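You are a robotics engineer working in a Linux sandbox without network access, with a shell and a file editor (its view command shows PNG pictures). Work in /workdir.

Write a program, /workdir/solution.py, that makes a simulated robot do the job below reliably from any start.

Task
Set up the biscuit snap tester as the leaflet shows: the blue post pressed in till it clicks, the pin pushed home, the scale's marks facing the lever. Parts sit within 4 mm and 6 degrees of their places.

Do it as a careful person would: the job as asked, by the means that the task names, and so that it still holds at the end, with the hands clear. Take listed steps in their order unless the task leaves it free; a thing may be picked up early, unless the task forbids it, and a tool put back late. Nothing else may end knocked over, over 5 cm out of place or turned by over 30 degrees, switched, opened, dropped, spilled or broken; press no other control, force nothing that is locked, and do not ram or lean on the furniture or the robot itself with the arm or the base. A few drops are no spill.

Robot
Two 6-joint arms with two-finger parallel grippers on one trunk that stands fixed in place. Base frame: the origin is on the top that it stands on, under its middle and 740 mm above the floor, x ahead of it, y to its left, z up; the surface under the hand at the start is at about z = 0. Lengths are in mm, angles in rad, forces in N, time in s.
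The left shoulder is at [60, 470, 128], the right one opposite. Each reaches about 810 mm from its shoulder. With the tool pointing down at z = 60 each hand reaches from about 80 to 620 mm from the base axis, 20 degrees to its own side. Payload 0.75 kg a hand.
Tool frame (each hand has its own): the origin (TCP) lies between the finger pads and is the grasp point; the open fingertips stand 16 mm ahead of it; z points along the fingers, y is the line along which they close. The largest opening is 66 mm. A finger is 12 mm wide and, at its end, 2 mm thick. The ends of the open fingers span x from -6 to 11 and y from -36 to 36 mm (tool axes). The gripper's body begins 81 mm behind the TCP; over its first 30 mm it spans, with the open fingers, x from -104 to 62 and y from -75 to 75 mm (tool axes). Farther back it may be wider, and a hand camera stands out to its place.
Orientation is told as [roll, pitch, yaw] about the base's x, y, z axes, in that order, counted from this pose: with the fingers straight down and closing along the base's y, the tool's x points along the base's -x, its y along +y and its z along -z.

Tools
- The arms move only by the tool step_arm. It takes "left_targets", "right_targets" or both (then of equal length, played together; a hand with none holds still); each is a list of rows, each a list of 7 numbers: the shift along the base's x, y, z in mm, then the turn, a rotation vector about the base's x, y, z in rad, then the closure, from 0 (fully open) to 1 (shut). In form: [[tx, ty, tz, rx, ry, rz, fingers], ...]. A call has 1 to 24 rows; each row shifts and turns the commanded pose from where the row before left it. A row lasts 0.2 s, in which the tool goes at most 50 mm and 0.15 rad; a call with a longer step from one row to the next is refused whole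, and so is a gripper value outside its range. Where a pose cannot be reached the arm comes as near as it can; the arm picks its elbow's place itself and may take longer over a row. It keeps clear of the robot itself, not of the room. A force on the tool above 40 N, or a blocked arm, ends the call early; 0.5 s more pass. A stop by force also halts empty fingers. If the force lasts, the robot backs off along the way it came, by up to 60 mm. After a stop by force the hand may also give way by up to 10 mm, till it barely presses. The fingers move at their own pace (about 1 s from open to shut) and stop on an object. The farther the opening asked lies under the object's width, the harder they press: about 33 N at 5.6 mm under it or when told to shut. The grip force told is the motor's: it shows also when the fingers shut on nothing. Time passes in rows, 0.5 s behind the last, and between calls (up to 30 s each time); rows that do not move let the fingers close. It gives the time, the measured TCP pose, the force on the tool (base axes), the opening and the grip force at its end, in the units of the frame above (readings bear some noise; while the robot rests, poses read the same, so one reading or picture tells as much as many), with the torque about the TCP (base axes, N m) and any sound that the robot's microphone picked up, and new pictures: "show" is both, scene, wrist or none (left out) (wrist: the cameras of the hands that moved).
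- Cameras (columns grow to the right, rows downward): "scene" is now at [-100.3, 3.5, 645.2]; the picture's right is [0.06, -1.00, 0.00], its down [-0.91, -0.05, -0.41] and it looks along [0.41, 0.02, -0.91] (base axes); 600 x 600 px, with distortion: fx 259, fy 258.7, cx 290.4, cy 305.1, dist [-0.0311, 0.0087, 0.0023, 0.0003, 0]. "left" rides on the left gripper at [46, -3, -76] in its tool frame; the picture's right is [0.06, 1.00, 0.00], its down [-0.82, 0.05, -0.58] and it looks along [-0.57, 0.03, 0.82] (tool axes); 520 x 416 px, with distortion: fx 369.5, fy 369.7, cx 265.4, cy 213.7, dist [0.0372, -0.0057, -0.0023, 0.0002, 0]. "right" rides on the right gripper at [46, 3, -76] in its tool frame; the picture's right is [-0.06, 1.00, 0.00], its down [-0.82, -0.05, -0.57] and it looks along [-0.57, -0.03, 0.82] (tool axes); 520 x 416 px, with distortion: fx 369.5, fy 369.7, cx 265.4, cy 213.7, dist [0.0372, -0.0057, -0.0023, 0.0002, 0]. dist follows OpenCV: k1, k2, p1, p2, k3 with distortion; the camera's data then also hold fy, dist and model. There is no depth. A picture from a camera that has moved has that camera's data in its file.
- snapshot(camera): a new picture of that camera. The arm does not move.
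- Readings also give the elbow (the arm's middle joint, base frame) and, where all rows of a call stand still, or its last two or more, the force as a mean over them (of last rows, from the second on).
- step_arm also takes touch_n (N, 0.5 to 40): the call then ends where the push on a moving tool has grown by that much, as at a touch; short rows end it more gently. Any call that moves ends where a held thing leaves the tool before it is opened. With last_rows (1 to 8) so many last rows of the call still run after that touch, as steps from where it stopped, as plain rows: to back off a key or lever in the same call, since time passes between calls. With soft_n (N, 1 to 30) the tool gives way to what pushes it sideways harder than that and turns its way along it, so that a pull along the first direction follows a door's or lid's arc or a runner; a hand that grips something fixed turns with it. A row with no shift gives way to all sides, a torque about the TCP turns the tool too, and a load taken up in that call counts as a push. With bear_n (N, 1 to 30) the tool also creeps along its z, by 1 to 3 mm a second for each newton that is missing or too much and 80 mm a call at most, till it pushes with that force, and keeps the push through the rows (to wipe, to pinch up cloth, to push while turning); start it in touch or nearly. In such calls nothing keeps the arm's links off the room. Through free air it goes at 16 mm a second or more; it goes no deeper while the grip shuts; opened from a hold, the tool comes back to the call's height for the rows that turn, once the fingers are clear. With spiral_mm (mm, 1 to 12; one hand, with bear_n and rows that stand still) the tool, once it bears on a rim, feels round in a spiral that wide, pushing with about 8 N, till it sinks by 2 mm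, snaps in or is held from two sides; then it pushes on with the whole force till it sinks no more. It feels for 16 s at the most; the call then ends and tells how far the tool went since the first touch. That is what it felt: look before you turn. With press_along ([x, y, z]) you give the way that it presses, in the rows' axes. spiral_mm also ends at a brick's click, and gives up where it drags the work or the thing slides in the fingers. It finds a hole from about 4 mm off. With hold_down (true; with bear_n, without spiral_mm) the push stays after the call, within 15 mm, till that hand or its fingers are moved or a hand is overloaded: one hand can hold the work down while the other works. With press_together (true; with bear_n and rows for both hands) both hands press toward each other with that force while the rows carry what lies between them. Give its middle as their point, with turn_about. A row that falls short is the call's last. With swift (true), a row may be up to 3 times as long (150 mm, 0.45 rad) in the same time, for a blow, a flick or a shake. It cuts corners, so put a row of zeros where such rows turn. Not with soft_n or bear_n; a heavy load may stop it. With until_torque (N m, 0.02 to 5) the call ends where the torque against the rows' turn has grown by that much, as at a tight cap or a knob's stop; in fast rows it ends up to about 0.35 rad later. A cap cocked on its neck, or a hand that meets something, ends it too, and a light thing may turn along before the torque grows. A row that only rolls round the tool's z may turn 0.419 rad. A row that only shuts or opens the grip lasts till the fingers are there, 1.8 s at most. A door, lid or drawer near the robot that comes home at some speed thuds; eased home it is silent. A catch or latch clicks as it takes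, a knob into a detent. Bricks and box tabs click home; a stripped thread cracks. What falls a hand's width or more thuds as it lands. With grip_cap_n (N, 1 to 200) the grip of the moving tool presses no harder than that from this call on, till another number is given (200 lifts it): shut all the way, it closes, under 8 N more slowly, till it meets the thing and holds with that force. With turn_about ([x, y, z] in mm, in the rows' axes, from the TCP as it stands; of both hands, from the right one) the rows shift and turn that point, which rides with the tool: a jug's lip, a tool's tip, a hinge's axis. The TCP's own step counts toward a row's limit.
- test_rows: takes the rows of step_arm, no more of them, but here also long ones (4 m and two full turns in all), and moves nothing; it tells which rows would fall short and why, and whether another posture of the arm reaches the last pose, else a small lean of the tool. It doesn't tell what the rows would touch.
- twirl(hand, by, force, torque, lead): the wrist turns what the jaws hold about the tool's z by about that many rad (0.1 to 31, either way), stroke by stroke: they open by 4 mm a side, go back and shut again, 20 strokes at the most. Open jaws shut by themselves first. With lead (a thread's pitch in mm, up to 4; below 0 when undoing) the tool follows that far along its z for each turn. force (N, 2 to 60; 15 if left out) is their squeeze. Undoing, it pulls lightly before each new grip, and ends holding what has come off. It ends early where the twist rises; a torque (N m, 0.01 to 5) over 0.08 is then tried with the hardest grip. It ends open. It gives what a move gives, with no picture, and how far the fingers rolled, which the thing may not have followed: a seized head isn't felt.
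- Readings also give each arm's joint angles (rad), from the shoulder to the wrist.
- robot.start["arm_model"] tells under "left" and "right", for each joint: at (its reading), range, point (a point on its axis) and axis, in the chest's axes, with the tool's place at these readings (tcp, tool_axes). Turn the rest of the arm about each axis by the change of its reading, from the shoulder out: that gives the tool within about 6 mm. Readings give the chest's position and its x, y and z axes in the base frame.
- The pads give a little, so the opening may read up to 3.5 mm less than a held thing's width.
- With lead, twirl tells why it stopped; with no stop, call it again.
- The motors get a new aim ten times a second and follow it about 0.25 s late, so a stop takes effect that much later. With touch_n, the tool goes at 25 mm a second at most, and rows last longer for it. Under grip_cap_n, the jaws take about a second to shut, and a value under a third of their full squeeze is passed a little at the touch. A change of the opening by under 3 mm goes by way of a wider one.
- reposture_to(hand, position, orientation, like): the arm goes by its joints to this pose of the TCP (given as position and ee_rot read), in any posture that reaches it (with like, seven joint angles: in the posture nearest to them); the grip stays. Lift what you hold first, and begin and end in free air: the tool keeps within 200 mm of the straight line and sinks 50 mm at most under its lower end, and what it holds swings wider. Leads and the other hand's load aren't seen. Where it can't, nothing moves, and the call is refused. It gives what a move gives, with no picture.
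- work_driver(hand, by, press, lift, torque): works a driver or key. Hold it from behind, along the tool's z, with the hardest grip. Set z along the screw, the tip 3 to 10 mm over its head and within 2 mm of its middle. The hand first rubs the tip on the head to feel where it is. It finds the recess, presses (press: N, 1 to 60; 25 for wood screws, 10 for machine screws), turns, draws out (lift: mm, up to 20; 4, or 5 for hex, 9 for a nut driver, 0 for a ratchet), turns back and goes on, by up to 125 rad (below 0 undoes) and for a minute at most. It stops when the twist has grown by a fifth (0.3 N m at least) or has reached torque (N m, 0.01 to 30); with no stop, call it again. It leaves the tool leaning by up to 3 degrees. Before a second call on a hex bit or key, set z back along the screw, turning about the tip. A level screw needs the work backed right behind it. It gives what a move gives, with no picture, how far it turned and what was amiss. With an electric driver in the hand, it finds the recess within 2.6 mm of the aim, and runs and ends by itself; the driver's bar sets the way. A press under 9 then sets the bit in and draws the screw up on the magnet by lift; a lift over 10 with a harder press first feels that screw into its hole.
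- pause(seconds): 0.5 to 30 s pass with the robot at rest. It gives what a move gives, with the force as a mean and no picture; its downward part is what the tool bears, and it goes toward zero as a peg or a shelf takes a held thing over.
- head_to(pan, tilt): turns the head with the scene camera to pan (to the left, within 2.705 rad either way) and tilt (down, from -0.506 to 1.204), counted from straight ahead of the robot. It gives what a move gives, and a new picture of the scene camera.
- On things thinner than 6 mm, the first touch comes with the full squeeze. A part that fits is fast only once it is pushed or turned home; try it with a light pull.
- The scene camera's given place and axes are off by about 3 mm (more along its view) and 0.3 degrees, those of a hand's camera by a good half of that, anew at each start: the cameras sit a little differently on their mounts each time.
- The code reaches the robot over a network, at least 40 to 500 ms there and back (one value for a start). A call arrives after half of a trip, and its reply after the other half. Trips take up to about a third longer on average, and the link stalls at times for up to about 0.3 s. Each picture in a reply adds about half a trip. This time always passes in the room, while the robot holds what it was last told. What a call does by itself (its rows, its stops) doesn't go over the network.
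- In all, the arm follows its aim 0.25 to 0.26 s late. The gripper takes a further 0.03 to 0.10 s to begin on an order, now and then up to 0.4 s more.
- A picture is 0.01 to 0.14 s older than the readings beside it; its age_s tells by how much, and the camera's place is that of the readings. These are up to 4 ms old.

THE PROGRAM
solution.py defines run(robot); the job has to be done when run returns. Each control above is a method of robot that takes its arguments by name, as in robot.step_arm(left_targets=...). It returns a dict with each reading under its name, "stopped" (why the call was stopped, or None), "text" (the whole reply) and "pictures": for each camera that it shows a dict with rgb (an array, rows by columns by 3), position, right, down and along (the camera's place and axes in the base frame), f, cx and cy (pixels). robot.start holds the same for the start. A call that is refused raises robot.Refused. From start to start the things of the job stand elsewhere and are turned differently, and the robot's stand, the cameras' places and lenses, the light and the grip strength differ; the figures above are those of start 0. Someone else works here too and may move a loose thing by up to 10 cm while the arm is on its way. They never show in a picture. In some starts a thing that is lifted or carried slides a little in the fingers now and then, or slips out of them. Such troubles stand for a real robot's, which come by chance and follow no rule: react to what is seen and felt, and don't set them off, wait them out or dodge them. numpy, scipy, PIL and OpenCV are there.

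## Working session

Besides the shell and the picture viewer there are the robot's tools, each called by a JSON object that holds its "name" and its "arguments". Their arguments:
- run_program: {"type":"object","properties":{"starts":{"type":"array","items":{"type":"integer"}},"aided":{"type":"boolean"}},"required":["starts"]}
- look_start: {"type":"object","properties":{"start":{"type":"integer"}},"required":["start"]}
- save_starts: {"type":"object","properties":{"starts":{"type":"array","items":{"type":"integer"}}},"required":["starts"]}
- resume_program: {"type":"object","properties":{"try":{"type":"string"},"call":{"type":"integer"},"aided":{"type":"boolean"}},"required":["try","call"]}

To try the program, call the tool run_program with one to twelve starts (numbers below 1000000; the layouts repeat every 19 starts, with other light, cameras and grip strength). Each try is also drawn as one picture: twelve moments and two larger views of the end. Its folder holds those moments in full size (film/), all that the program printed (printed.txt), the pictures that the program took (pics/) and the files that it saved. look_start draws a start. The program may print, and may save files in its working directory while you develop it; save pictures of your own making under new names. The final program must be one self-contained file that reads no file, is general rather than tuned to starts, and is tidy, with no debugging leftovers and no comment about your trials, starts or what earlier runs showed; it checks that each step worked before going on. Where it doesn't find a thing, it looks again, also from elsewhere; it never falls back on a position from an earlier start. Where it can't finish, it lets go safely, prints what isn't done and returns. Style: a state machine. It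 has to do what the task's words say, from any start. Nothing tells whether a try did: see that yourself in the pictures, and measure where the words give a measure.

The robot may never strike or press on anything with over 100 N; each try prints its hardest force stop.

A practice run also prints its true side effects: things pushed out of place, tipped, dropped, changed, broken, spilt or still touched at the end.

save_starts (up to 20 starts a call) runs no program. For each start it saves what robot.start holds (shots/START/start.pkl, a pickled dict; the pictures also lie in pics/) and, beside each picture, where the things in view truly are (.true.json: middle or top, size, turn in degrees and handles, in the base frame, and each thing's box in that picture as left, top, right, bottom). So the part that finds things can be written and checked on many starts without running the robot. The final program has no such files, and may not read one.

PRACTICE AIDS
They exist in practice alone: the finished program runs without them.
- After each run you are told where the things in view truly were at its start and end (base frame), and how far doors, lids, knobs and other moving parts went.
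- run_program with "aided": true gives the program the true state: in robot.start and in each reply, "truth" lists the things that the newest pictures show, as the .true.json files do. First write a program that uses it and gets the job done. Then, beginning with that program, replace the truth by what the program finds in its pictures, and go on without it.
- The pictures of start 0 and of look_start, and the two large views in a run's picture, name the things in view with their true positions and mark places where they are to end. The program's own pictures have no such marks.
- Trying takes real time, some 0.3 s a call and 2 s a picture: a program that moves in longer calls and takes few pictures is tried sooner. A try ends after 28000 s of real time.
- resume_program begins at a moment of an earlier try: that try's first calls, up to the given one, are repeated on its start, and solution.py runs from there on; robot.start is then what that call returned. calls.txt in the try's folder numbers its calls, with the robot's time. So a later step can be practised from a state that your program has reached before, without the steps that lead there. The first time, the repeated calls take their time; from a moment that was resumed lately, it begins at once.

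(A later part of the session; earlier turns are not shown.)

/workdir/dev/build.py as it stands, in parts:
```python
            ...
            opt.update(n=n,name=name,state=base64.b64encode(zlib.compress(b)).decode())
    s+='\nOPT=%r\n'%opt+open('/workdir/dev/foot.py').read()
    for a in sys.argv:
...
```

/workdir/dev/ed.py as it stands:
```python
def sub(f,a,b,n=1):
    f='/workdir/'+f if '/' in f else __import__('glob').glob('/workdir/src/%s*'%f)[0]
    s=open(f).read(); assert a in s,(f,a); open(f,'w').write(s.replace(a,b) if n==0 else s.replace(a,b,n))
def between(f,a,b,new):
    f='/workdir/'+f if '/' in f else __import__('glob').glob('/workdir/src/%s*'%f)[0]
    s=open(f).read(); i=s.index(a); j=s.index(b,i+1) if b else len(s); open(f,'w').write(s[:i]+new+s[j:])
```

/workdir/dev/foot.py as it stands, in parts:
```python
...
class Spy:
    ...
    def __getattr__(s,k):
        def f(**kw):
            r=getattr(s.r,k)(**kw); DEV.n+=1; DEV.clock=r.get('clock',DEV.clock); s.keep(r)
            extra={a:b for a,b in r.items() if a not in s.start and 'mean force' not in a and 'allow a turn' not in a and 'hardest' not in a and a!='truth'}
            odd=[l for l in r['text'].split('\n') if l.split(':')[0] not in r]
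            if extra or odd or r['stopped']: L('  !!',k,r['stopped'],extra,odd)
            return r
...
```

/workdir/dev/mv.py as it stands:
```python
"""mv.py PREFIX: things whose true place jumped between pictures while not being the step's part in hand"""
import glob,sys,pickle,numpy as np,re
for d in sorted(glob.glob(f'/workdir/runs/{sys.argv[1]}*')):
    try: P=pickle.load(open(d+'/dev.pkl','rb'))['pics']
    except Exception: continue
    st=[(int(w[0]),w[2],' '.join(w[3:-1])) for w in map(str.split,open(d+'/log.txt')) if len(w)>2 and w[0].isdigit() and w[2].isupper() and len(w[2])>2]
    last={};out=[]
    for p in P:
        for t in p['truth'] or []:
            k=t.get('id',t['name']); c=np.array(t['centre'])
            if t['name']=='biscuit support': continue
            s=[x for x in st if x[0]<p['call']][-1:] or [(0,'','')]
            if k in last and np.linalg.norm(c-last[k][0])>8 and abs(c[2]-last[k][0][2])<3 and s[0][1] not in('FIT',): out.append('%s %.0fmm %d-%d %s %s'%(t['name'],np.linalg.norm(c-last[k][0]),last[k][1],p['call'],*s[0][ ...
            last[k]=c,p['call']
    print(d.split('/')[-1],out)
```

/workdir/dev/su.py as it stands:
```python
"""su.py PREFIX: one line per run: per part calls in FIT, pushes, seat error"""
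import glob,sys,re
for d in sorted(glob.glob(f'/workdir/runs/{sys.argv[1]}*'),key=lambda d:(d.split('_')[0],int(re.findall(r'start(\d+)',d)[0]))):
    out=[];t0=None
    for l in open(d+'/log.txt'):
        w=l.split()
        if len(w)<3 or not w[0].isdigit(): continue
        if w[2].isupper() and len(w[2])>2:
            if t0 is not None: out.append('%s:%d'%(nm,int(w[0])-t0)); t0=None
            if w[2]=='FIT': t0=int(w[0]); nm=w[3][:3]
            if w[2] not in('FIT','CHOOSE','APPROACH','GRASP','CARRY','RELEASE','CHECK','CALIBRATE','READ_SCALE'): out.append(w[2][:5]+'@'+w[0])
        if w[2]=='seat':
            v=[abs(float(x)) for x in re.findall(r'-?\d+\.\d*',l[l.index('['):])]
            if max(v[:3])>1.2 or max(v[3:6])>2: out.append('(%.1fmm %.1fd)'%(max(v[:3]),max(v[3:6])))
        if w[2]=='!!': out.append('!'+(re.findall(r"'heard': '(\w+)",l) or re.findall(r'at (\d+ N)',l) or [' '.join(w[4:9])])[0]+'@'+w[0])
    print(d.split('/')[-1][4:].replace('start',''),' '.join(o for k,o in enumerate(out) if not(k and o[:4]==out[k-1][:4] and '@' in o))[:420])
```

{"name": "run_program", "arguments": {"starts": [2,3,4,5,8,11,12,13,16,17], "aided": true}}

```text
start 2: the program ran to its end; ended at 1196 s after 474 calls; force stops 0; side effects: none; picture: runs/013_start2/film.png
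truly, at the start (base frame, mm): tester base middle [225.0, -64.0, 10.0], turned -97.0 degrees; guide post middle [297.0, 243.0, 43.0], turned -63.0 degrees; biscuit support middle [356.0, 68.0, 23.0], turned 83.0 degrees; biscuit support middle [425.0, 457.0, 23.0], turned 5.0 degrees; crumb cup middle [141.0, 298.0, 14.0], turned 89.0 degrees; scale plate middle [193.0, 159.0, 50.0], turned -179.0 degrees; finger biscuit middle [341.0, 374.0, 19.0], turned -77.0 degrees; lever arm middle [369.0, -376.0, 37.0], turned -77.0 degrees; pivot pin middle [289.0, -324.0, 34.0], turned -77.0 degrees; weight carrier middle [403.0, -13.0, 30.0], turned -30.0 degrees; large weight middle [176.0, -349.0, 6.0], turned 82.0 degrees; medium weight middle [514.0, -325.0, 6.0], turned 16.0 degrees; small weight middle [575.0, -246.0, 5.0], turned 171.0 degrees; pivot post middle [275.0, 181.0, 44.0], turned -10.0 degrees; leaflet middle [574.0, 119.0, 133.0], turned -85.0 degrees; biscuit rest middle [341.0, 374.0, 7.0], turned -77.0 degrees
truly, at the end (base frame, mm): tester base middle [225.0, -64.0, 10.0], turned -97.0 degrees; guide post middle [217.0, -131.0, 51.0], turned -97.0 degrees; biscuit support middle [256.0, -68.0, 31.0], turned 83.0 degrees; biscuit support middle [195.0, -60.0, 31.0], turned -97.0 degrees; crumb cup middle [226.0, -64.0, 22.0], turned -97.0 degrees; scale plate middle [255.0, -186.0, 58.0], turned -97.0 degrees; finger biscuit middle [227.0, -64.0, 53.0], turned -96.0 degrees; lever arm middle [226.0, -52.0, 74.0], turned -97.0 degrees; pivot pin middle [232.0, 52.0, 81.0], turned -97.0 degrees; weight carrier middle [211.0, -181.0, 105.0], turned -69.0 degrees; large weight middle [211.0, -180.0, 97.0], turned 161.0 degrees; medium weight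 middle [211.0, -181.0, 109.0], turned -87.0 degrees; small weight middle [211.0, -180.0, 120.0], turned 72.0 degrees; pivot post middle [239.0, 51.0, 52.0], turned 83.0 degrees; lever holder middle [334.0, -381.0, 20.0], turned -77.0 degrees; biscuit rest middle [341.0, 374.0, 7.0], turned -77.0 degrees
The tester is set up.
calls 474 pics 97 sim 1196.0 cpu 259 real 1781

start 3: the program ran to its end; ended at 1033 s after 462 calls; force stops 0; side effects: none; picture: runs/013_start3/film.png
truly, at the start (base frame, mm): tester base middle [205.0, 48.0, 10.0], turned 109.0 degrees; guide post middle [219.0, 288.0, 43.0], turned -127.0 degrees; biscuit support middle [369.0, 2.0, 23.0], turned 70.0 degrees; biscuit support middle [57.0, 263.0, 23.0], turned -65.0 degrees; crumb cup middle [325.0, 561.0, 14.0], turned -153.0 degrees; scale plate middle [250.0, 557.0, 50.0], turned 62.0 degrees; finger biscuit middle [260.0, 445.0, 19.0], turned -99.0 degrees; lever arm middle [354.0, -315.0, 37.0], turned -92.0 degrees; pivot pin middle [291.0, -244.0, 34.0], turned -92.0 degrees; weight carrier middle [111.0, -326.0, 30.0], turned 136.0 degrees; large weight middle [452.0, -261.0, 6.0], turned 29.0 degrees; medium weight middle [152.0, -163.0, 6.0], turned 134.0 degrees; small weight middle [209.0, -153.0, 5.0], turned -6.0 degrees; pivot post middle [360.0, 323.0, 44.0], turned -17.0 degrees; leaflet middle [523.0, 12.0, 133.0], turned -82.0 degrees; lever holder middle [320.0, -310.0, 20.0], turned -92.0 degrees
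truly, at the end (base frame, mm): tester base middle [205.0, 48.0, 10.0], turned 109.0 degrees; guide post middle [184.0, 113.0, 51.0], turned -72.0 degrees; biscuit support middle [176.0, 38.0, 31.0], turned -71.0 degrees; biscuit support middle [234.0, 58.0, 30.0], turned -71.0 degrees; crumb cup middle [206.0, 48.0, 22.0], turned 108.0 degrees; scale plate middle [126.0, 146.0, 58.0], turned 109.0 degrees; finger biscuit middle [205.0, 48.0, 53.0], turned 109.0 degrees; lever arm middle [210.0, 38.0, 74.0], turned 108.0 degrees; pivot pin middle [247.0, -59.0, 81.0], turned 109.0 degrees; weight carrier middle [168.0, 161.0, 105.0], turned 26.0 degrees; large weight middle [168.0, 161.0, 97.0], turned -29.0 degrees; medium weight middle [168.0, 161.0, 109.0], turned -159.0 degrees; small weight middle [168.0, 161.0, 120.0], turned 72.0 degrees; pivot post middle [242.0, -61.0, 52.0], turned -71.0 degrees; biscuit rest middle [260.0, 445.0, 7.0], turned -99.0 degrees; lever holder middle [320.0, -310.0, 20.0], turned -92.0 degrees
The tester is set up.
calls 462 pics 90 sim 1033.2 cpu 266 real 1655

start 4: the program ran to its end; ended at 1323 s after 593 calls; force stops 1, the hardest at 40 N; side effects: none; picture: runs/013_start4/film.png
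truly, at the start (base frame, mm): tester base middle [323.0, 7.0, 10.0], turned -103.0 degrees; guide post middle [329.0, 262.0, 43.0], turned -127.0 degrees; biscuit support middle [415.0, 285.0, 23.0], turned 172.0 degrees; biscuit support middle [77.0, 269.0, 23.0], turned -139.0 degrees; crumb cup middle [197.0, 318.0, 14.0], turned -134.0 degrees; scale plate middle [341.0, 321.0, 50.0], turned -139.0 degrees; finger biscuit middle [327.0, 451.0, 19.0], turned -77.0 degrees; lever arm middle [465.0, -352.0, 37.0], turned -115.0 degrees; pivot pin middle [434.0, -262.0, 34.0], turned -115.0 degrees; weight carrier middle [139.0, -253.0, 30.0], turned -10.0 degrees; large weight middle [166.0, -98.0, 6.0], turned -151.0 degrees; medium weight middle [215.0, -218.0, 6.0], turned -132.0 degrees; small weight middle [80.0, -93.0, 5.0], turned 60.0 degrees; pivot post middle [478.0, 326.0, 44.0], turned 81.0 degrees; leaflet middle [550.0, 21.0, 133.0], turned -95.0 degrees; biscuit rest middle [327.0, 451.0, 7.0], turned -77.0 degrees
truly, at the end (base frame, mm): tester base middle [321.0, 8.0, 10.0], turned -104.0 degrees; guide post middle [305.0, -58.0, 51.0], turned 76.0 degrees; biscuit support middle [351.0, 1.0, 31.0], turned 76.0 degrees; biscuit support middle [291.0, 16.0, 31.0], turned 76.0 degrees; crumb cup middle [321.0, 9.0, 28.0], turned 76.0 degrees; scale plate middle [335.0, -117.0, 58.0], turned -104.0 degrees; finger biscuit middle [323.0, 8.0, 53.0], turned -104.0 degrees; lever arm middle [324.0, 19.0, 74.0], turned -104.0 degrees; pivot pin middle [342.0, 121.0, 81.0], turned -105.0 degrees; weight carrier middle [293.0, -107.0, 105.0], turned -19.0 degrees; large weight middle [293.0, -107.0, 97.0], turned -18.0 degrees; medium weight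 middle [293.0, -108.0, 109.0], turned 150.0 degrees; small weight middle [293.0, -108.0, 120.0], turned 102.0 degrees; pivot post middle [349.0, 120.0, 52.0], turned 76.0 degrees; biscuit rest middle [327.0, 451.0, 7.0], turned -77.0 degrees; lever holder middle [435.0, -334.0, 20.0], turned -115.0 degrees
The tester is set up.
calls 593 pics 130 sim 1322.7 cpu 309 real 2007

start 5: the program ran to its end; ended at 1286 s after 472 calls; force stops 0; side effects: none; picture: runs/013_start5/film.png
truly, at the start (base frame, mm): tester base middle [256.0, -76.0, 10.0], turned 86.0 degrees; guide post middle [285.0, 291.0, 43.0], turned -73.0 degrees; biscuit support middle [262.0, 146.0, 23.0], turned 31.0 degrees; biscuit support middle [560.0, 203.0, 23.0], turned 16.0 degrees; crumb cup middle [419.0, 139.0, 14.0], turned -44.0 degrees; scale plate middle [592.0, 264.0, 50.0], turned 19.0 degrees; finger biscuit middle [309.0, 390.0, 19.0], turned -93.0 degrees; lever arm middle [347.0, -451.0, 37.0], turned -94.0 degrees; pivot pin middle [286.0, -379.0, 34.0], turned -94.0 degrees; weight carrier middle [232.0, -555.0, 28.0], turned -141.0 degrees; large weight middle [375.0, -183.0, 6.0], turned -87.0 degrees; medium weight middle [194.0, -465.0, 6.0], turned 175.0 degrees; small weight middle [403.0, -13.0, 5.0], turned 118.0 degrees; pivot post middle [236.0, 209.0, 44.0], turned 12.0 degrees; leaflet middle [602.0, -68.0, 133.0], turned -90.0 degrees; lever holder middle [313.0, -446.0, 20.0], turned -94.0 degrees
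truly, at the end (base frame, mm): tester base middle [256.0, -76.0, 10.0], turned 86.0 degrees; guide post middle [261.0, -8.0, 51.0], turned -94.0 degrees; biscuit support middle [225.0, -74.0, 31.0], turned -94.0 degrees; crumb cup middle [256.0, -76.0, 22.0], turned -94.0 degrees; scale plate middle [220.0, 44.0, 58.0], turned 86.0 degrees; finger biscuit middle [254.0, -76.0, 53.0], turned -94.0 degrees; lever arm middle [256.0, -89.0, 74.0], turned 86.0 degrees; pivot pin middle [255.0, -192.0, 81.0], turned 86.0 degrees; weight carrier middle [264.0, 41.0, 105.0], turned 60.0 degrees; large weight middle [264.0, 41.0, 97.0], turned 82.0 degrees; small weight middle [403.0, -13.0, 5.0], turned 118.0 degrees; pivot post middle [249.0, -191.0, 52.0], turned -94.0 degrees; lever holder middle [313.0, -446.0, 20.0], turned -94.0 degrees; biscuit rest middle [309.0, 390.0, 7.0], turned -93.0 degrees
Not done: medium, small
calls 472 pics 116 sim 1285.7 cpu 356 real 1969

start 8: the program ran to its end; ended at 1008 s after 437 calls; force stops 0; side effects: none; picture: runs/013_start8/film.png
truly, at the start (base frame, mm): tester base middle [234.0, 11.0, 10.0], turned 148.0 degrees; guide post middle [418.0, 279.0, 43.0], turned -104.0 degrees; biscuit support middle [370.0, 188.0, 23.0], turned 121.0 degrees; biscuit support middle [297.0, 213.0, 23.0], turned 151.0 degrees; crumb cup middle [63.0, 254.0, 14.0], turned -137.0 degrees; scale plate middle [339.0, 290.0, 50.0], turned 34.0 degrees; finger biscuit middle [376.0, 422.0, 19.0], turned -61.0 degrees; lever arm middle [488.0, -350.0, 37.0], turned -74.0 degrees; pivot pin middle [406.0, -302.0, 34.0], turned -74.0 degrees; weight carrier middle [241.0, -402.0, 30.0], turned -5.0 degrees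; large weight middle [245.0, -199.0, 6.0], turned 79.0 degrees; medium weight middle [292.0, -299.0, 6.0], turned -12.0 degrees; small weight middle [443.0, -129.0, 5.0], turned -4.0 degrees; pivot post middle [239.0, 326.0, 44.0], turned 40.0 degrees; leaflet middle [600.0, 50.0, 133.0], turned -90.0 degrees; lever holder middle [453.0, -356.0, 20.0], turned -74.0 degrees
truly, at the end (base frame, mm): tester base middle [234.0, 10.0, 10.0], turned 148.0 degrees; guide post middle [177.0, 46.0, 51.0], turned -32.0 degrees; biscuit support middle [218.0, -16.0, 31.0], turned -32.0 degrees; biscuit support middle [251.0, 36.0, 30.0], turned -32.0 degrees; crumb cup middle [234.0, 10.0, 22.0], turned 148.0 degrees; scale plate middle [111.0, 35.0, 58.0], turned 148.0 degrees; finger biscuit middle [235.0, 9.0, 53.0], turned 148.0 degrees; lever arm middle [244.0, 4.0, 74.0], turned 148.0 degrees; pivot pin middle [335.0, -46.0, 81.0], turned 148.0 degrees; weight carrier middle [134.0, 73.0, 105.0], turned -81.0 degrees; large weight middle [134.0, 74.0, 97.0], turned -17.0 degrees; medium weight middle [133.0, 74.0, 109.0], turned -60.0 degrees; small weight middle [133.0, 73.0, 120.0], turned -57.0 degrees; pivot post middle [332.0, -51.0, 52.0], turned 148.0 degrees; biscuit rest middle [376.0, 422.0, 7.0], turned -61.0 degrees; lever holder middle [453.0, -356.0, 20.0], turned -74.0 degrees
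The tester is set up.
calls 437 pics 92 sim 1008.1 cpu 269 real 1619

start 11: the program ran to its end; ended at 1111 s after 482 calls; force stops 0; side effects: none; picture: runs/013_start11/film.png
truly, at the start (base frame, mm): tester base middle [250.0, -30.0, 10.0], turned 180.0 degrees; guide post middle [337.0, 297.0, 43.0], turned -121.0 degrees; biscuit support middle [91.0, 97.0, 23.0], turned 3.0 degrees; biscuit support middle [525.0, 444.0, 23.0], turned 149.0 degrees; crumb cup middle [391.0, 467.0, 14.0], turned 12.0 degrees; scale plate middle [203.0, 300.0, 50.0], turned -80.0 degrees; finger biscuit middle [248.0, 424.0, 19.0], turned -91.0 degrees; lever arm middle [456.0, -324.0, 37.0], turned -92.0 degrees; pivot pin middle [393.0, -253.0, 34.0], turned -92.0 degrees; weight carrier middle [227.0, -228.0, 30.0], turned -8.0 degrees; large weight middle [51.0, -148.0, 6.0], turned 110.0 degrees; medium weight middle [325.0, -175.0, 6.0], turned 150.0 degrees; small weight middle [247.0, 116.0, 5.0], turned -126.0 degrees; pivot post middle [328.0, 196.0, 44.0], turned 11.0 degrees; leaflet middle [587.0, 90.0, 133.0], turned -98.0 degrees; biscuit rest middle [248.0, 424.0, 7.0], turned -91.0 degrees
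truly, at the end (base frame, mm): tester base middle [250.0, -30.0, 10.0], turned 180.0 degrees; guide post middle [182.0, -30.0, 51.0], turned 0.0 degrees; biscuit support middle [250.0, 1.0, 31.0], turned 0.0 degrees; biscuit support middle [250.0, -61.0, 31.0], turned 180.0 degrees; crumb cup middle [250.0, -30.0, 22.0], turned 0.0 degrees; scale plate middle [132.0, -74.0, 58.0], turned 180.0 degrees; finger biscuit middle [250.0, -29.0, 53.0], turned 180.0 degrees; lever arm middle [261.0, -30.0, 74.0], turned 180.0 degrees; pivot pin middle [365.0, -25.0, 81.0], turned 179.0 degrees; weight carrier middle [132.0, -30.0, 105.0], turned -178.0 degrees; large weight middle [132.0, -31.0, 97.0], turned 150.0 degrees; medium weight middle [131.0, -30.0, 109.0], turned 99.0 degrees; small weight middle [132.0, -31.0, 120.0], turned 164.0 degrees; pivot post middle [365.0, -31.0, 52.0], turned 0.0 degrees; biscuit rest middle [248.0, 424.0, 7.0], turned -91.0 degrees; lever holder middle [421.0, -319.0, 20.0], turned -92.0 degrees
The tester is set up.
calls 482 pics 97 sim 1110.7 cpu 282 real 1742

start 12: the program ran to its end; ended at 1059 s after 426 calls; force stops 0; side effects: none; picture: runs/013_start12/film.png
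truly, at the start (base frame, mm): tester base middle [178.0, -11.0, 10.0], turned 93.0 degrees; guide post middle [375.0, 320.0, 43.0], turned -112.0 degrees; biscuit support middle [348.0, 261.0, 23.0], turned 119.0 degrees; biscuit support middle [206.0, 249.0, 23.0], turned -8.0 degrees; crumb cup middle [99.0, 304.0, 14.0], turned -173.0 degrees; scale plate middle [400.0, 500.0, 50.0], turned 123.0 degrees; finger biscuit middle [351.0, 386.0, 19.0], turned -89.0 degrees; lever arm middle [306.0, -353.0, 37.0], turned -80.0 degrees; pivot pin middle [230.0, -296.0, 34.0], turned -80.0 degrees; weight carrier middle [196.0, -385.0, 28.0], turned 51.0 degrees; large weight middle [319.0, 2.0, 6.0], turned 145.0 degrees; medium weight middle [292.0, -127.0, 6.0], turned -101.0 degrees; small weight middle [353.0, -121.0, 5.0], turned -136.0 degrees; pivot post middle [215.0, 331.0, 44.0], turned 45.0 degrees; biscuit rest middle [351.0, 386.0, 7.0], turned -89.0 degrees; leaflet middle [570.0, -42.0, 133.0], turned -87.0 degrees
truly, at the end (base frame, mm): tester base middle [178.0, -11.0, 10.0], turned 93.0 degrees; guide post middle [175.0, 57.0, 51.0], turned 92.0 degrees; biscuit support middle [147.0, -12.0, 31.0], turned 92.0 degrees; biscuit support middle [209.0, -10.0, 31.0], turned 92.0 degrees; crumb cup middle [178.0, -12.0, 22.0], turned -88.0 degrees; scale plate middle [129.0, 105.0, 58.0], turned 92.0 degrees; finger biscuit middle [179.0, -12.0, 53.0], turned -87.0 degrees; lever arm middle [178.0, -23.0, 74.0], turned 92.0 degrees; pivot pin middle [188.0, -126.0, 81.0], turned 92.0 degrees; weight carrier middle [173.0, 107.0, 105.0], turned -36.0 degrees; large weight middle [173.0, 108.0, 97.0], turned -150.0 degrees; medium weight middle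 [173.0, 108.0, 109.0], turned -144.0 degrees; small weight middle [174.0, 108.0, 120.0], turned -27.0 degrees; pivot post middle [183.0, -126.0, 52.0], turned 93.0 degrees; biscuit rest middle [351.0, 386.0, 7.0], turned -89.0 degrees; lever holder middle [271.0, -356.0, 20.0], turned -80.0 degrees
The tester is set up.
calls 426 pics 89 sim 1058.6 cpu 264 real 1709

start 13: the program ran to its end; ended at 500 s after 186 calls; force stops 2, the hardest at 44 N; side effects: none; picture: runs/013_start13/film.png
truly, at the start (base frame, mm): tester base middle [314.0, -30.0, 10.0], turned -88.0 degrees; guide post middle [290.0, 183.0, 43.0], turned -67.0 degrees; biscuit support middle [439.0, 248.0, 23.0], turned -13.0 degrees; biscuit support middle [383.0, 228.0, 23.0], turned -55.0 degrees; crumb cup middle [21.0, 293.0, 14.0], turned 6.0 degrees; scale plate middle [439.0, -16.0, 50.0], turned -156.0 degrees; finger biscuit middle [395.0, 347.0, 19.0], turned -96.0 degrees; lever arm middle [288.0, -358.0, 37.0], turned -73.0 degrees; pivot pin middle [206.0, -311.0, 34.0], turned -73.0 degrees; weight carrier middle [199.0, -460.0, 28.0], turned 113.0 degrees; large weight middle [152.0, -89.0, 6.0], turned -47.0 degrees; medium weight middle [547.0, -224.0, 6.0], turned 125.0 degrees; small weight middle [167.0, -162.0, 5.0], turned 92.0 degrees; pivot post middle [220.0, 246.0, 44.0], turned 111.0 degrees; leaflet middle [605.0, 76.0, 133.0], turned -93.0 degrees; biscuit rest middle [395.0, 347.0, 7.0], turned -96.0 degrees
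truly, at the end (base frame, mm): tester base middle [315.0, -30.0, 10.0], turned -88.0 degrees; guide post middle [254.0, 144.0, 14.0], turned -40.0 degrees; biscuit support middle [284.0, -34.0, 36.0], turned 93.0 degrees; biscuit support middle [346.0, -29.0, 31.0], turned -88.0 degrees; crumb cup middle [313.0, -30.0, 33.0], turned -86.0 degrees; scale plate middle [439.0, -16.0, 50.0], turned -156.0 degrees; finger biscuit middle [395.0, 347.0, 19.0], turned -96.0 degrees; lever arm middle [288.0, -358.0, 37.0], turned -73.0 degrees; pivot pin middle [206.0, -311.0, 34.0], turned -73.0 degrees; weight carrier middle [199.0, -460.0, 28.0], turned 113.0 degrees; large weight middle [152.0, -89.0, 6.0], turned -47.0 degrees; medium weight middle [547.0, -224.0, 6.0], turned 125.0 degrees; small weight middle [167.0, -162.0, 5.0], turned 92.0 degrees; pivot post middle [220.0, 246.0, 44.0], turned 111.0 degrees; lever holder middle [254.0, -365.0, 20.0], turned -73.0 degrees; biscuit rest middle [395.0, 347.0, 7.0], turned -96.0 degrees
Not done: guide, pivot, biscuit, lever, pin, scale, carrier, large, medium, small
calls 186 pics 46 sim 499.7 cpu 178 real 952

start 16: the program ran to its end; ended at 1476 s after 523 calls; force stops 0; side effects: none; picture: runs/013_start16/film.png
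truly, at the start (base frame, mm): tester base middle [264.0, 38.0, 10.0], turned -93.0 degrees; guide post middle [224.0, 252.0, 43.0], turned -63.0 degrees; biscuit support middle [417.0, 107.0, 23.0], turned 60.0 degrees; biscuit support middle [226.0, 355.0, 23.0], turned -150.0 degrees; crumb cup middle [42.0, 286.0, 14.0], turned 110.0 degrees; scale plate middle [362.0, 219.0, 50.0], turned 106.0 degrees; finger biscuit middle [436.0, 330.0, 19.0], turned -72.0 degrees; lever arm middle [423.0, -346.0, 37.0], turned -107.0 degrees; pivot pin middle [380.0, -261.0, 34.0], turned -107.0 degrees; weight carrier middle [326.0, -443.0, 28.0], turned 9.0 degrees; large weight middle [415.0, -95.0, 6.0], turned 171.0 degrees; medium weight middle [79.0, -202.0, 6.0], turned 4.0 degrees; small weight middle [233.0, -155.0, 5.0], turned 98.0 degrees; pivot post middle [414.0, 4.0, 44.0], turned 50.0 degrees; biscuit rest middle [436.0, 330.0, 7.0], turned -72.0 degrees; leaflet middle [596.0, 34.0, 133.0], turned -87.0 degrees
truly, at the end (base frame, mm): tester base middle [265.0, 38.0, 10.0], turned -93.0 degrees; guide post middle [261.0, -30.0, 51.0], turned -93.0 degrees; biscuit support middle [233.0, 40.0, 30.0], turned -93.0 degrees; crumb cup middle [264.0, 38.0, 22.0], turned 87.0 degrees; scale plate middle [303.0, -82.0, 58.0], turned -93.0 degrees; finger biscuit middle [264.0, 39.0, 53.0], turned -93.0 degrees; lever arm middle [265.0, 50.0, 74.0], turned -93.0 degrees; pivot pin middle [264.0, 153.0, 81.0], turned -94.0 degrees; weight carrier middle [258.0, -80.0, 105.0], turned -119.0 degrees; large weight middle [258.0, -81.0, 97.0], turned -40.0 degrees; medium weight middle [258.0, -81.0, 109.0], turned 125.0 degrees; small weight middle [259.0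, -80.0, 120.0], turned -82.0 degrees; pivot post middle [270.0, 153.0, 52.0], turned -93.0 degrees; lever holder middle [391.0, -332.0, 20.0], turned -107.0 degrees; biscuit rest middle [436.0, 330.0, 7.0], turned -72.0 degrees
The tester is set up.
calls 523 pics 112 sim 1476.0 cpu 385 real 2187

start 17: the program ran to its end; ended at 311 s after 174 calls; force stops 11, the hardest at 56 N; side effects: none; picture: runs/013_start17/film.png
truly, at the start (base frame, mm): tester base middle [220.0, 136.0, 10.0], turned -98.0 degrees; guide post middle [373.0, 383.0, 43.0], turned -61.0 degrees; biscuit support middle [206.0, 485.0, 23.0], turned 146.0 degrees; biscuit support middle [374.0, 160.0, 23.0], turned -141.0 degrees; crumb cup middle [577.0, 453.0, 14.0], turned 63.0 degrees; scale plate middle [41.0, 318.0, 50.0], turned -62.0 degrees; finger biscuit middle [404.0, 462.0, 19.0], turned -65.0 degrees; lever arm middle [356.0, -179.0, 37.0], turned -89.0 degrees; pivot pin middle [288.0, -112.0, 34.0], turned -89.0 degrees; weight carrier middle [203.0, -389.0, 30.0], turned 28.0 degrees; large weight middle [398.0, 20.0, 6.0], turned -70.0 degrees; medium weight middle [163.0, -303.0, 6.0], turned -5.0 degrees; small weight middle [204.0, -127.0, 5.0], turned -48.0 degrees; pivot post middle [251.0, 385.0, 44.0], turned 167.0 degrees; lever holder middle [320.0, -176.0, 20.0], turned -89.0 degrees; leaflet middle [592.0, 158.0, 133.0], turned -89.0 degrees
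truly, at the end (base frame, mm): tester base middle [220.0, 136.0, 10.0], turned -98.0 degrees; guide post middle [373.0, 383.0, 43.0], turned -61.0 degrees; biscuit support middle [206.0, 485.0, 23.0], turned 146.0 degrees; biscuit support middle [374.0, 160.0, 23.0], turned -141.0 degrees; crumb cup middle [220.0, 136.0, 22.0], turned -98.0 degrees; scale plate middle [41.0, 318.0, 50.0], turned -62.0 degrees; finger biscuit middle [404.0, 462.0, 19.0], turned -65.0 degrees; lever arm middle [393.0, -209.0, 37.0], turned -102.0 degrees; pivot pin middle [345.0, -130.0, 34.0], turned -102.0 degrees; weight carrier middle [203.0, -389.0, 30.0], turned 28.0 degrees; large weight middle [398.0, 20.0, 6.0], turned -70.0 degrees; medium weight middle [163.0, -303.0, 6.0], turned -5.0 degrees; small weight middle [204.0, -127.0, 5.0], turned -48.0 degrees; pivot post middle [251.0, 385.0, 44.0], turned 167.0 degrees; lever holder middle [360.0, -199.0, 20.0], turned -102.0 degrees; leaflet middle [592.0, 158.0, 133.0], turned -89.0 degrees
Not done: support 1, support 2, guide, pivot, biscuit, lever, pin, scale, carrier, large, medium, small
calls 163 pics 24 sim 311.1 cpu 62 real 496
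```

```bash
cd /workdir; rm -rf runs/013*/pics; cp -r src /tmp/src_013; python3 dev/su.py 013; python3 dev/mv.py 013 | cut -c1-200 | head -20; cat /tmp/pl.txt
```

```text
2 SURVE@0 cup:14 sup:11 sup:12 gui:14 !snap@157 piv:13 bis:8 lev:18 (3.7mm 0.6d) lev:2 pin:14 (1.3mm 0.6d) sca:10 car:11 lar:10 (3.2mm 2.5d) lar:0 (3.1mm 1.2d) lar:0 med:18 sma:9 FINIS@470
3 SURVE@0 cup:10 sup:9 sup:12 gui:10 !snap@147 piv:14 bis:4 lev:20 (2.4mm 0.8d) lev:3 pin:17 sca:15 car:11 lar:24 med:10 sma:14 FINIS@457
4 SURVE@0 cup:9 sup:12 sup:8 gui:9 !snap@143 piv:11 bis:7 !pop@210 lev:19 PRESS@215 !snap@223 !pop@251 !snap@252 pin:16 (4.2mm 2.8d) pin:1 (4.4mm 3.8d) pin:1 (4.3mm 3.6d) pin:1 (4.2mm 3.9d) pin:1 (4.1mm 2.8d) pin:1 (4.0mm 3.9d) pin:1 (3.8mm 2.9d) pin:1 (3.1mm 2.6d) pin:1 (3.4mm 3.3d) pin:3 !pop@413 sca:7 RECOV@413 !40 N@414 SET_D@417 !40 N@418 PRESS@428 !40 N@429 !snap@433 !40 N@434 sca:14 !40 N@462 car:9 !40 N@492 lar
5 SURVE@0 SEEK@7 cup:10 sup:12 sup:9 (0.5mm 2.7d) gui:11 SET_D@182 !snap@220 piv:12 bis:7 lev:12 pin:30 (1.3mm 0.6d) sca:10 car:10 lar:12 SEEK@428 SURVE@430 SEEK@435 FINIS@468
8 SURVE@0 cup:11 sup:13 sup:8 gui:10 !snap@149 piv:9 bis:5 lev:16 SET_D@236 !pop@273 !snap@274 pin:16 sca:10 car:12 lar:10 med:9 sma:8 (1.4mm 1.0d) FINIS@433
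11 SURVE@0 cup:12 sup:13 sup:13 gui:14 !snap@159 piv:13 bis:9 lev:19 SET_D@248 pin:20 sca:15 car:9 lar:16 med:13 (2.5mm 2.1d) SEEK@441 sma:10 FINIS@478
12 SURVE@0 cup:11 sup:11 sup:8 gui:26 !snap@157 piv:9 bis:6 lev:17 pin:13 sca:9 car:10 lar:11 SEEK@359 med:8 sma:13 FINIS@422
13 SURVE@0 cup:10 sup:12 sup:10 !40 N@115 gui:9 RECOV@115 !44 N@116 RECOV@116 !44 N@117 RECOV@122 !44 N@123 SET_D@127 !44 N@128 SEEK@145 !44 N@146 SURVE@147 !44 N@148 SEEK@150 !44 N@151 SURVE@154 !44 N@155 SEEK@161 !44 N@162 SURVE@163 !44 N@164 SEEK@170 !44 N@171 SURVE@172 !44 N@173 SEEK@179 !44 N@180 SURVE@181 !44 N@182 FINIS@184 !44 N@185
16 SURVE@0 SEEK@7 cup:24 sup:9 sup:11 gui:22 !snap@221 piv:12 bis:7 !pop@280 lev:13 PRESS@286 !snap@295 pin:18 (3.2mm 2.6d) pin:1 (2.1mm 4.2d) sca:13 car:10 lar:20 (3.3mm 1.9d) lar:0 med:11 (2.3mm 2.3d) sma:10 FINIS@518
17 SURVE@0 SEEK@12 cup:11 !None {'left hand out of@50 !40 N@131 RECOV@131 !40 N@132 RECOV@134 !40 N@135 !42 N@137 RECOV@137 !42 N@138 !45 N@140 RECOV@140 !45 N@141 !42 N@143 RECOV@143 !45 N@144 !42 N@146 RECOV@146 !45 N@147 !41 N@149 RECOV@149 !45 N@150 !46 N@152 RECOV@152 !46 N@153 !49 N@155 RECOV@155 !49 N@156 !55 N@158 RECOV@158 !55 N@159 !56 N@161 FINIS@161 !56 N@162
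013_start11 []
013_start12 ['medium weight 87mm 354-359 APPROACH medium']
013_start13 []
013_start16 []
013_start17 ['crumb cup 82mm 9-12 APPROACH cup', 'lever arm 48mm 121-130 GRASP support 1', 'pivot pin 60mm 121-130 GRASP support 1', 'lever holder 47mm 121-130 GRASP support 1']
013_start2 []
013_start3 []
013_start4 ['lever arm 9mm 410-417 CARRY scale', 'pivot pin 9mm 410-417 CARRY scale']
013_start5 ['medium weight 97mm 425-428 APPROACH medium']
013_start8 []
0 9s sup:L-5(2.0) pin:R5(4.4)>[105,-105]L4(1.4)
1 7s sup:L12(1.5) lev:R33(3.0) pin:R-5(4.3)>[350,0]L4(1.1) sma:R12(1.9)
2 3s sup:L12(1.6) pin:R12(1.6) sca:R26(2.5) lar:R5(1.8)
3 4s car:R33(2.5) lar:R33(3.9) med:L26(3.0) sma:R33(4.1)
4 3s pin:R12(3.3) sca:L33(3.4)
5 5s sup:L12(1.6) sup:L33(3.7) piv:L-5(3.0)>[140,0]R5(0.0) bis:L12(1.8) pin:R12(1.7) lar:R12(1.7) med:R19(3.0) sma:R12(1.7)
6 8s lev:R33(2.8) pin:R5(4.2)>[140,0]L4(1.1) sca:L26(1.6) sma:R12(2.3)
7 23s gui:R45(6.6)>[70,175]L5(0.0) piv:L-0(11.0)>[70,105]L45(6.5)>[140,35]R5(0.0) pin:R5(1.7) car:L26(1.9) lar:R-15(5.0)>[105,70]L5(1.1) med:R-5(4.3)>[140,-35]L5(1.1) sma:R5(4.3)>[140,-35]L5(1.1)
8 9s pin:R5(4.5)>[140,-70]L5(1.3) lar:R12(1.6) med:R12(1.7) sma:R12(1.7)
9 11s sup:L19(1.7) gui:L26(1.6) lev:R26(1.9) pin:R12(4.1)>[245,35]L4(1.1) sca:L5(3.1)>[105,70]R5(0.1)
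10 8s lev:R-5(3.0)>[280,0]L0(0.0) pin:L12(3.6) car:R39(3.8) med:R-15(4.6)>[140,105]L5(1.1) sma:L12(1.5)
11 8s pin:R19(4.5)>[140,105]L4(1.2)
12 3s med:R19(2.5) sma:R19(2.5)
13 3s sup:L12(1.7) gui:L19(1.8) pin:R12(2.7)
14 12s piv:L26(1.6) pin:R-5(7.3)>[210,70]L-2(4.1) car:R39(3.9) med:R5(4.3)>[175,-35]L5(1.1)
15 4s sup:L12(1.7) sup:L5(2.1) gui:L26(1.5) pin:R12(1.6) sca:L-5(3.0)>[140,0]R5(0.0)
16 3s pin:R12(3.3) sma:R12(1.6)
17 3s sup:L12(1.8) lev:R33(2.4) pin:L12(2.6) med:R5(1.6)
18 3s pin:R12(2.4) sca:L26(1.5) sma:R12(1.7)
```

```bash
cd /workdir; python3 - <<'E'
import sys; sys.path.insert(0,'/workdir/dev')
from ed import *
sub('dev/foot.py',"and 'hardest' not in a and","and 'stops so far' not in a and 'hardest' not in a and")
E
sed -i "/step_arm None {'stops so far': '[^']*'} \[\]/d; /_to None {'stops so far': '[^']*'} \[\]/d" runs/013*/log.txt; dev/lp 013_start17 44 70 | cut -c1-260 | head -50; dev/lp 013_start17 118 135 | cut -c1-200 | head -30
```

```text
44 open 50.6 50.9
46 CHECK cup left
47 #22 p13 cup .82 s3 l1089 [-.8 -.2 1 .1 .7 0]
47 seat [-.6 -.2 .7 .1 .5 0]
47 CHOOSE cup left
47 plan support 1 left w 44 lean 12 cost 1.7 [210.8 482.7 38.9] spot None
47 APPROACH support 1 left
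49 #24 p14 support 1 .95 s2 l655 [4 1.9 -.6 .6 0 1.8]
49 #25 p14 pivot .00 s0 l0 [0 0 0 0 0 0]
49 plan support 1 left w 44 lean 12 cost 1.7 [209.3 484.2 38.9] spot None
49 GRASP support 1 left
50 !! step_arm None {'left hand out of reach, approached as far as the arm can': "row 2 (row 2: the arm would meet the robot's body; short by 6.0 mm and .0 rad)"} []
51 !! step_arm None {'left hand out of reach, approached as far as the arm can': "row 1 (row 1: the arm would meet the robot's body; short by 4.0 mm and .017 rad)"} []
53 !! step_arm None {'left hand out of reach, approached as far as the arm can': "row 2 (row 2: the arm would meet the robot's body; short by 5.0 mm and .0 rad)"} []
53 trim 3 c 2.5 [4.3 .1 -12.3 -.3 .5 .2] -> [2.5 1 -12.4 -.3 .3 0]
54 !! step_arm None {'left hand out of reach, approached as far as the arm can': "row 2 (row 2: the arm would meet the robot's body; short by 9.0 mm and .0 rad)"} []
55 #26 p15 support 1 .93 s0 l790 [.2 .2 .4 .1 0 0]
56 !! step_arm None {'left hand out of reach, approached as far as the arm can': "row 2 (row 2: the arm would meet the robot's body; short by 17.0 mm and .0 rad)"} []
57 !! step_arm None {'left hand out of reach, approached as far as the arm can': "row 2 (row 2: the arm would meet the robot's body; short by 33.0 mm and .017 rad)"} []
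58 !! step_arm None {'left hand out of reach, approached as far as the arm can': "row 2 (row 2: the arm would meet the robot's body; short by 33.0 mm and .035 rad)"} []
59 !! step_arm None {'left hand out of reach, approached as far as the arm can': "row 2 (row 2: the arm would meet the robot's body; short by 32.0 mm and .035 rad)"} []
60 !! step_arm None {'left hand out of reach, approached as far as the arm can': "row 2 (row 2: the arm would meet the robot's body; short by 30.0 mm and .035 rad)"} []
61 !! step_arm None {'left hand out of reach, approached as far as the arm can': "row 2 (row 2: the arm would meet the robot's body; short by 29.0 mm and .052 rad)"} []
61 trim 6 c 56.4 [-2.9 1.9 -44.1 -.3 0 -.2] -> [-5.2 -.2 -45.1 .2 -.9 -.5]
62 shut .1 19.7
63 open 64.0 64.6
64 !! step_arm None {'left hand out of reach, approached as far as the arm can': "row 2 (row 2: the arm would meet the robot's body; short by 4.0 mm and .017 rad)"} []
64 CHOOSE support 1 left
64 plan support 1 left w 44 lean 12 cost 1.7 [209.2 484.1 38.9] spot None
64 APPROACH support 1 left
66 #27 p16 support 1 .93 s2 l606 [.1 .5 -.1 .4 -.1 -.3]
66 #28 p16 pivot .83 s4 l487 [.4 -.1 -.5 -.3 .5 1.7]
66 plan support 1 left w 44 lean 12 cost 1.7 [209.4 483.9 38.9] spot None
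66 GRASP support 1 left
68 !! step_arm None {'left hand out of reach, approached as far as the arm can': "row 2 (row 2: the arm would meet the robot's body; short by 11.0 mm and .017 rad)"} []
69 !! step_arm None {'left hand out of reach, approached as far as the arm can': "row 2 (row 2: the arm would meet the robot's body; short by 6.0 mm and .017 rad)"} []
70 !! step_arm None {'left hand out of reach, approached as far as the arm can': "row 2 (row 2: the arm would meet the robot's body; short by 6.0 mm and .017 rad)"} []
70 trim 3 c 2.7 [8.2 4.5 -14.6 -1.5 .3 .3] -> [.5 -1.5 -13.4 -.3 -1.3 -.9]
118 open 64.0 63.1
119 !! step_arm None {'left hand out of reach, approached as far as the arm can': 'row 4 (row 4: joint 5 at its end (1 is at the shoulder); short by 6.0 mm and .017 rad)'} []
119 CHOOSE support 1 left
119 plan support 1 left w 44 lean 12 cost 1.7 [209.4 483.8 38.9] spot None
119 APPROACH support 1 left
120 !! step_arm None {'left hand out of reach, approached as far as the arm can': 'row 1 (row 1: joint 5 at its end (1 is at the shoulder); short by 20.0 mm and .052 rad)'} []
121 #40 p22 support 1 .77 s0 l118 [-.3 -.2 0 0 .1 .1]
121 #42 p22 pivot .00 s0 l0 [0 0 0 0 0 0]
121 plan support 1 left w 44 lean 12 cost 1.7 [209.1 484.2 38.9] spot None
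121 GRASP support 1 left
122 !! step_arm None {'left hand out of reach, approached as far as the arm can': 'row 1 (row 1: joint 5 at its end (1 is at the shoulder); short by 31.0 mm and .052 rad)'} []
123 !! step_arm None {'left hand out of reach, approached as far as the arm can': 'row 1 (row 1: joint 5 at its end (1 is at the shoulder); short by 35.0 mm and .087 rad)'} []
125 !! step_arm None {'left hand out of reach, approached as far as the arm can': "row 17 (row 17: the arm would meet the robot's body; short by 6.0 mm and .035 rad)"} []
126 trim 4 c 174.4 [2.9 -60.5 -327.2 16.2 20.7 -17] -> [-523.1 129.8 37.4 11.9 -43.6 25.6]
127 !! step_arm None {'left hand out of reach, approached as far as the arm can': "row 1 (row 1: the arm would meet the robot's body; short by 21.0 mm and .035 rad)"} []
128 !! step_arm None {'left hand out of reach, approached as far as the arm can': 'row 23 (row 23: joint 2 at its end (1 is at the shoulder); short by 21.0 mm and .017 rad)'} []
129 !! step_arm None {'left hand out of reach, approached as far as the arm can': 'row 1 (row 1: joint 2 at its end (1 is at the shoulder); short by 17.0 mm and .017 rad)'} []
130 #43 p23 support 1 .00 s0 l0 [0 0 0 0 0 0]
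131 !! step_arm stopped in row 2 (left hand): the force on the tool passed its limit at 40 N (the readings are from after the stop); the commanded pose is now the measured one {'stops so far': '1, the
131 RECOVER support 1 left
131 RECOVER support 1 left
133 open 73.0 65.8
134 !! step_arm stopped in row 8 (left hand): the force on the tool passed its limit at 40 N (the readings are from after the stop); the commanded pose is now the measured one {'stops so far': '2, the
134 RECOVER support 1 left
134 RECOVER support 1 left
```

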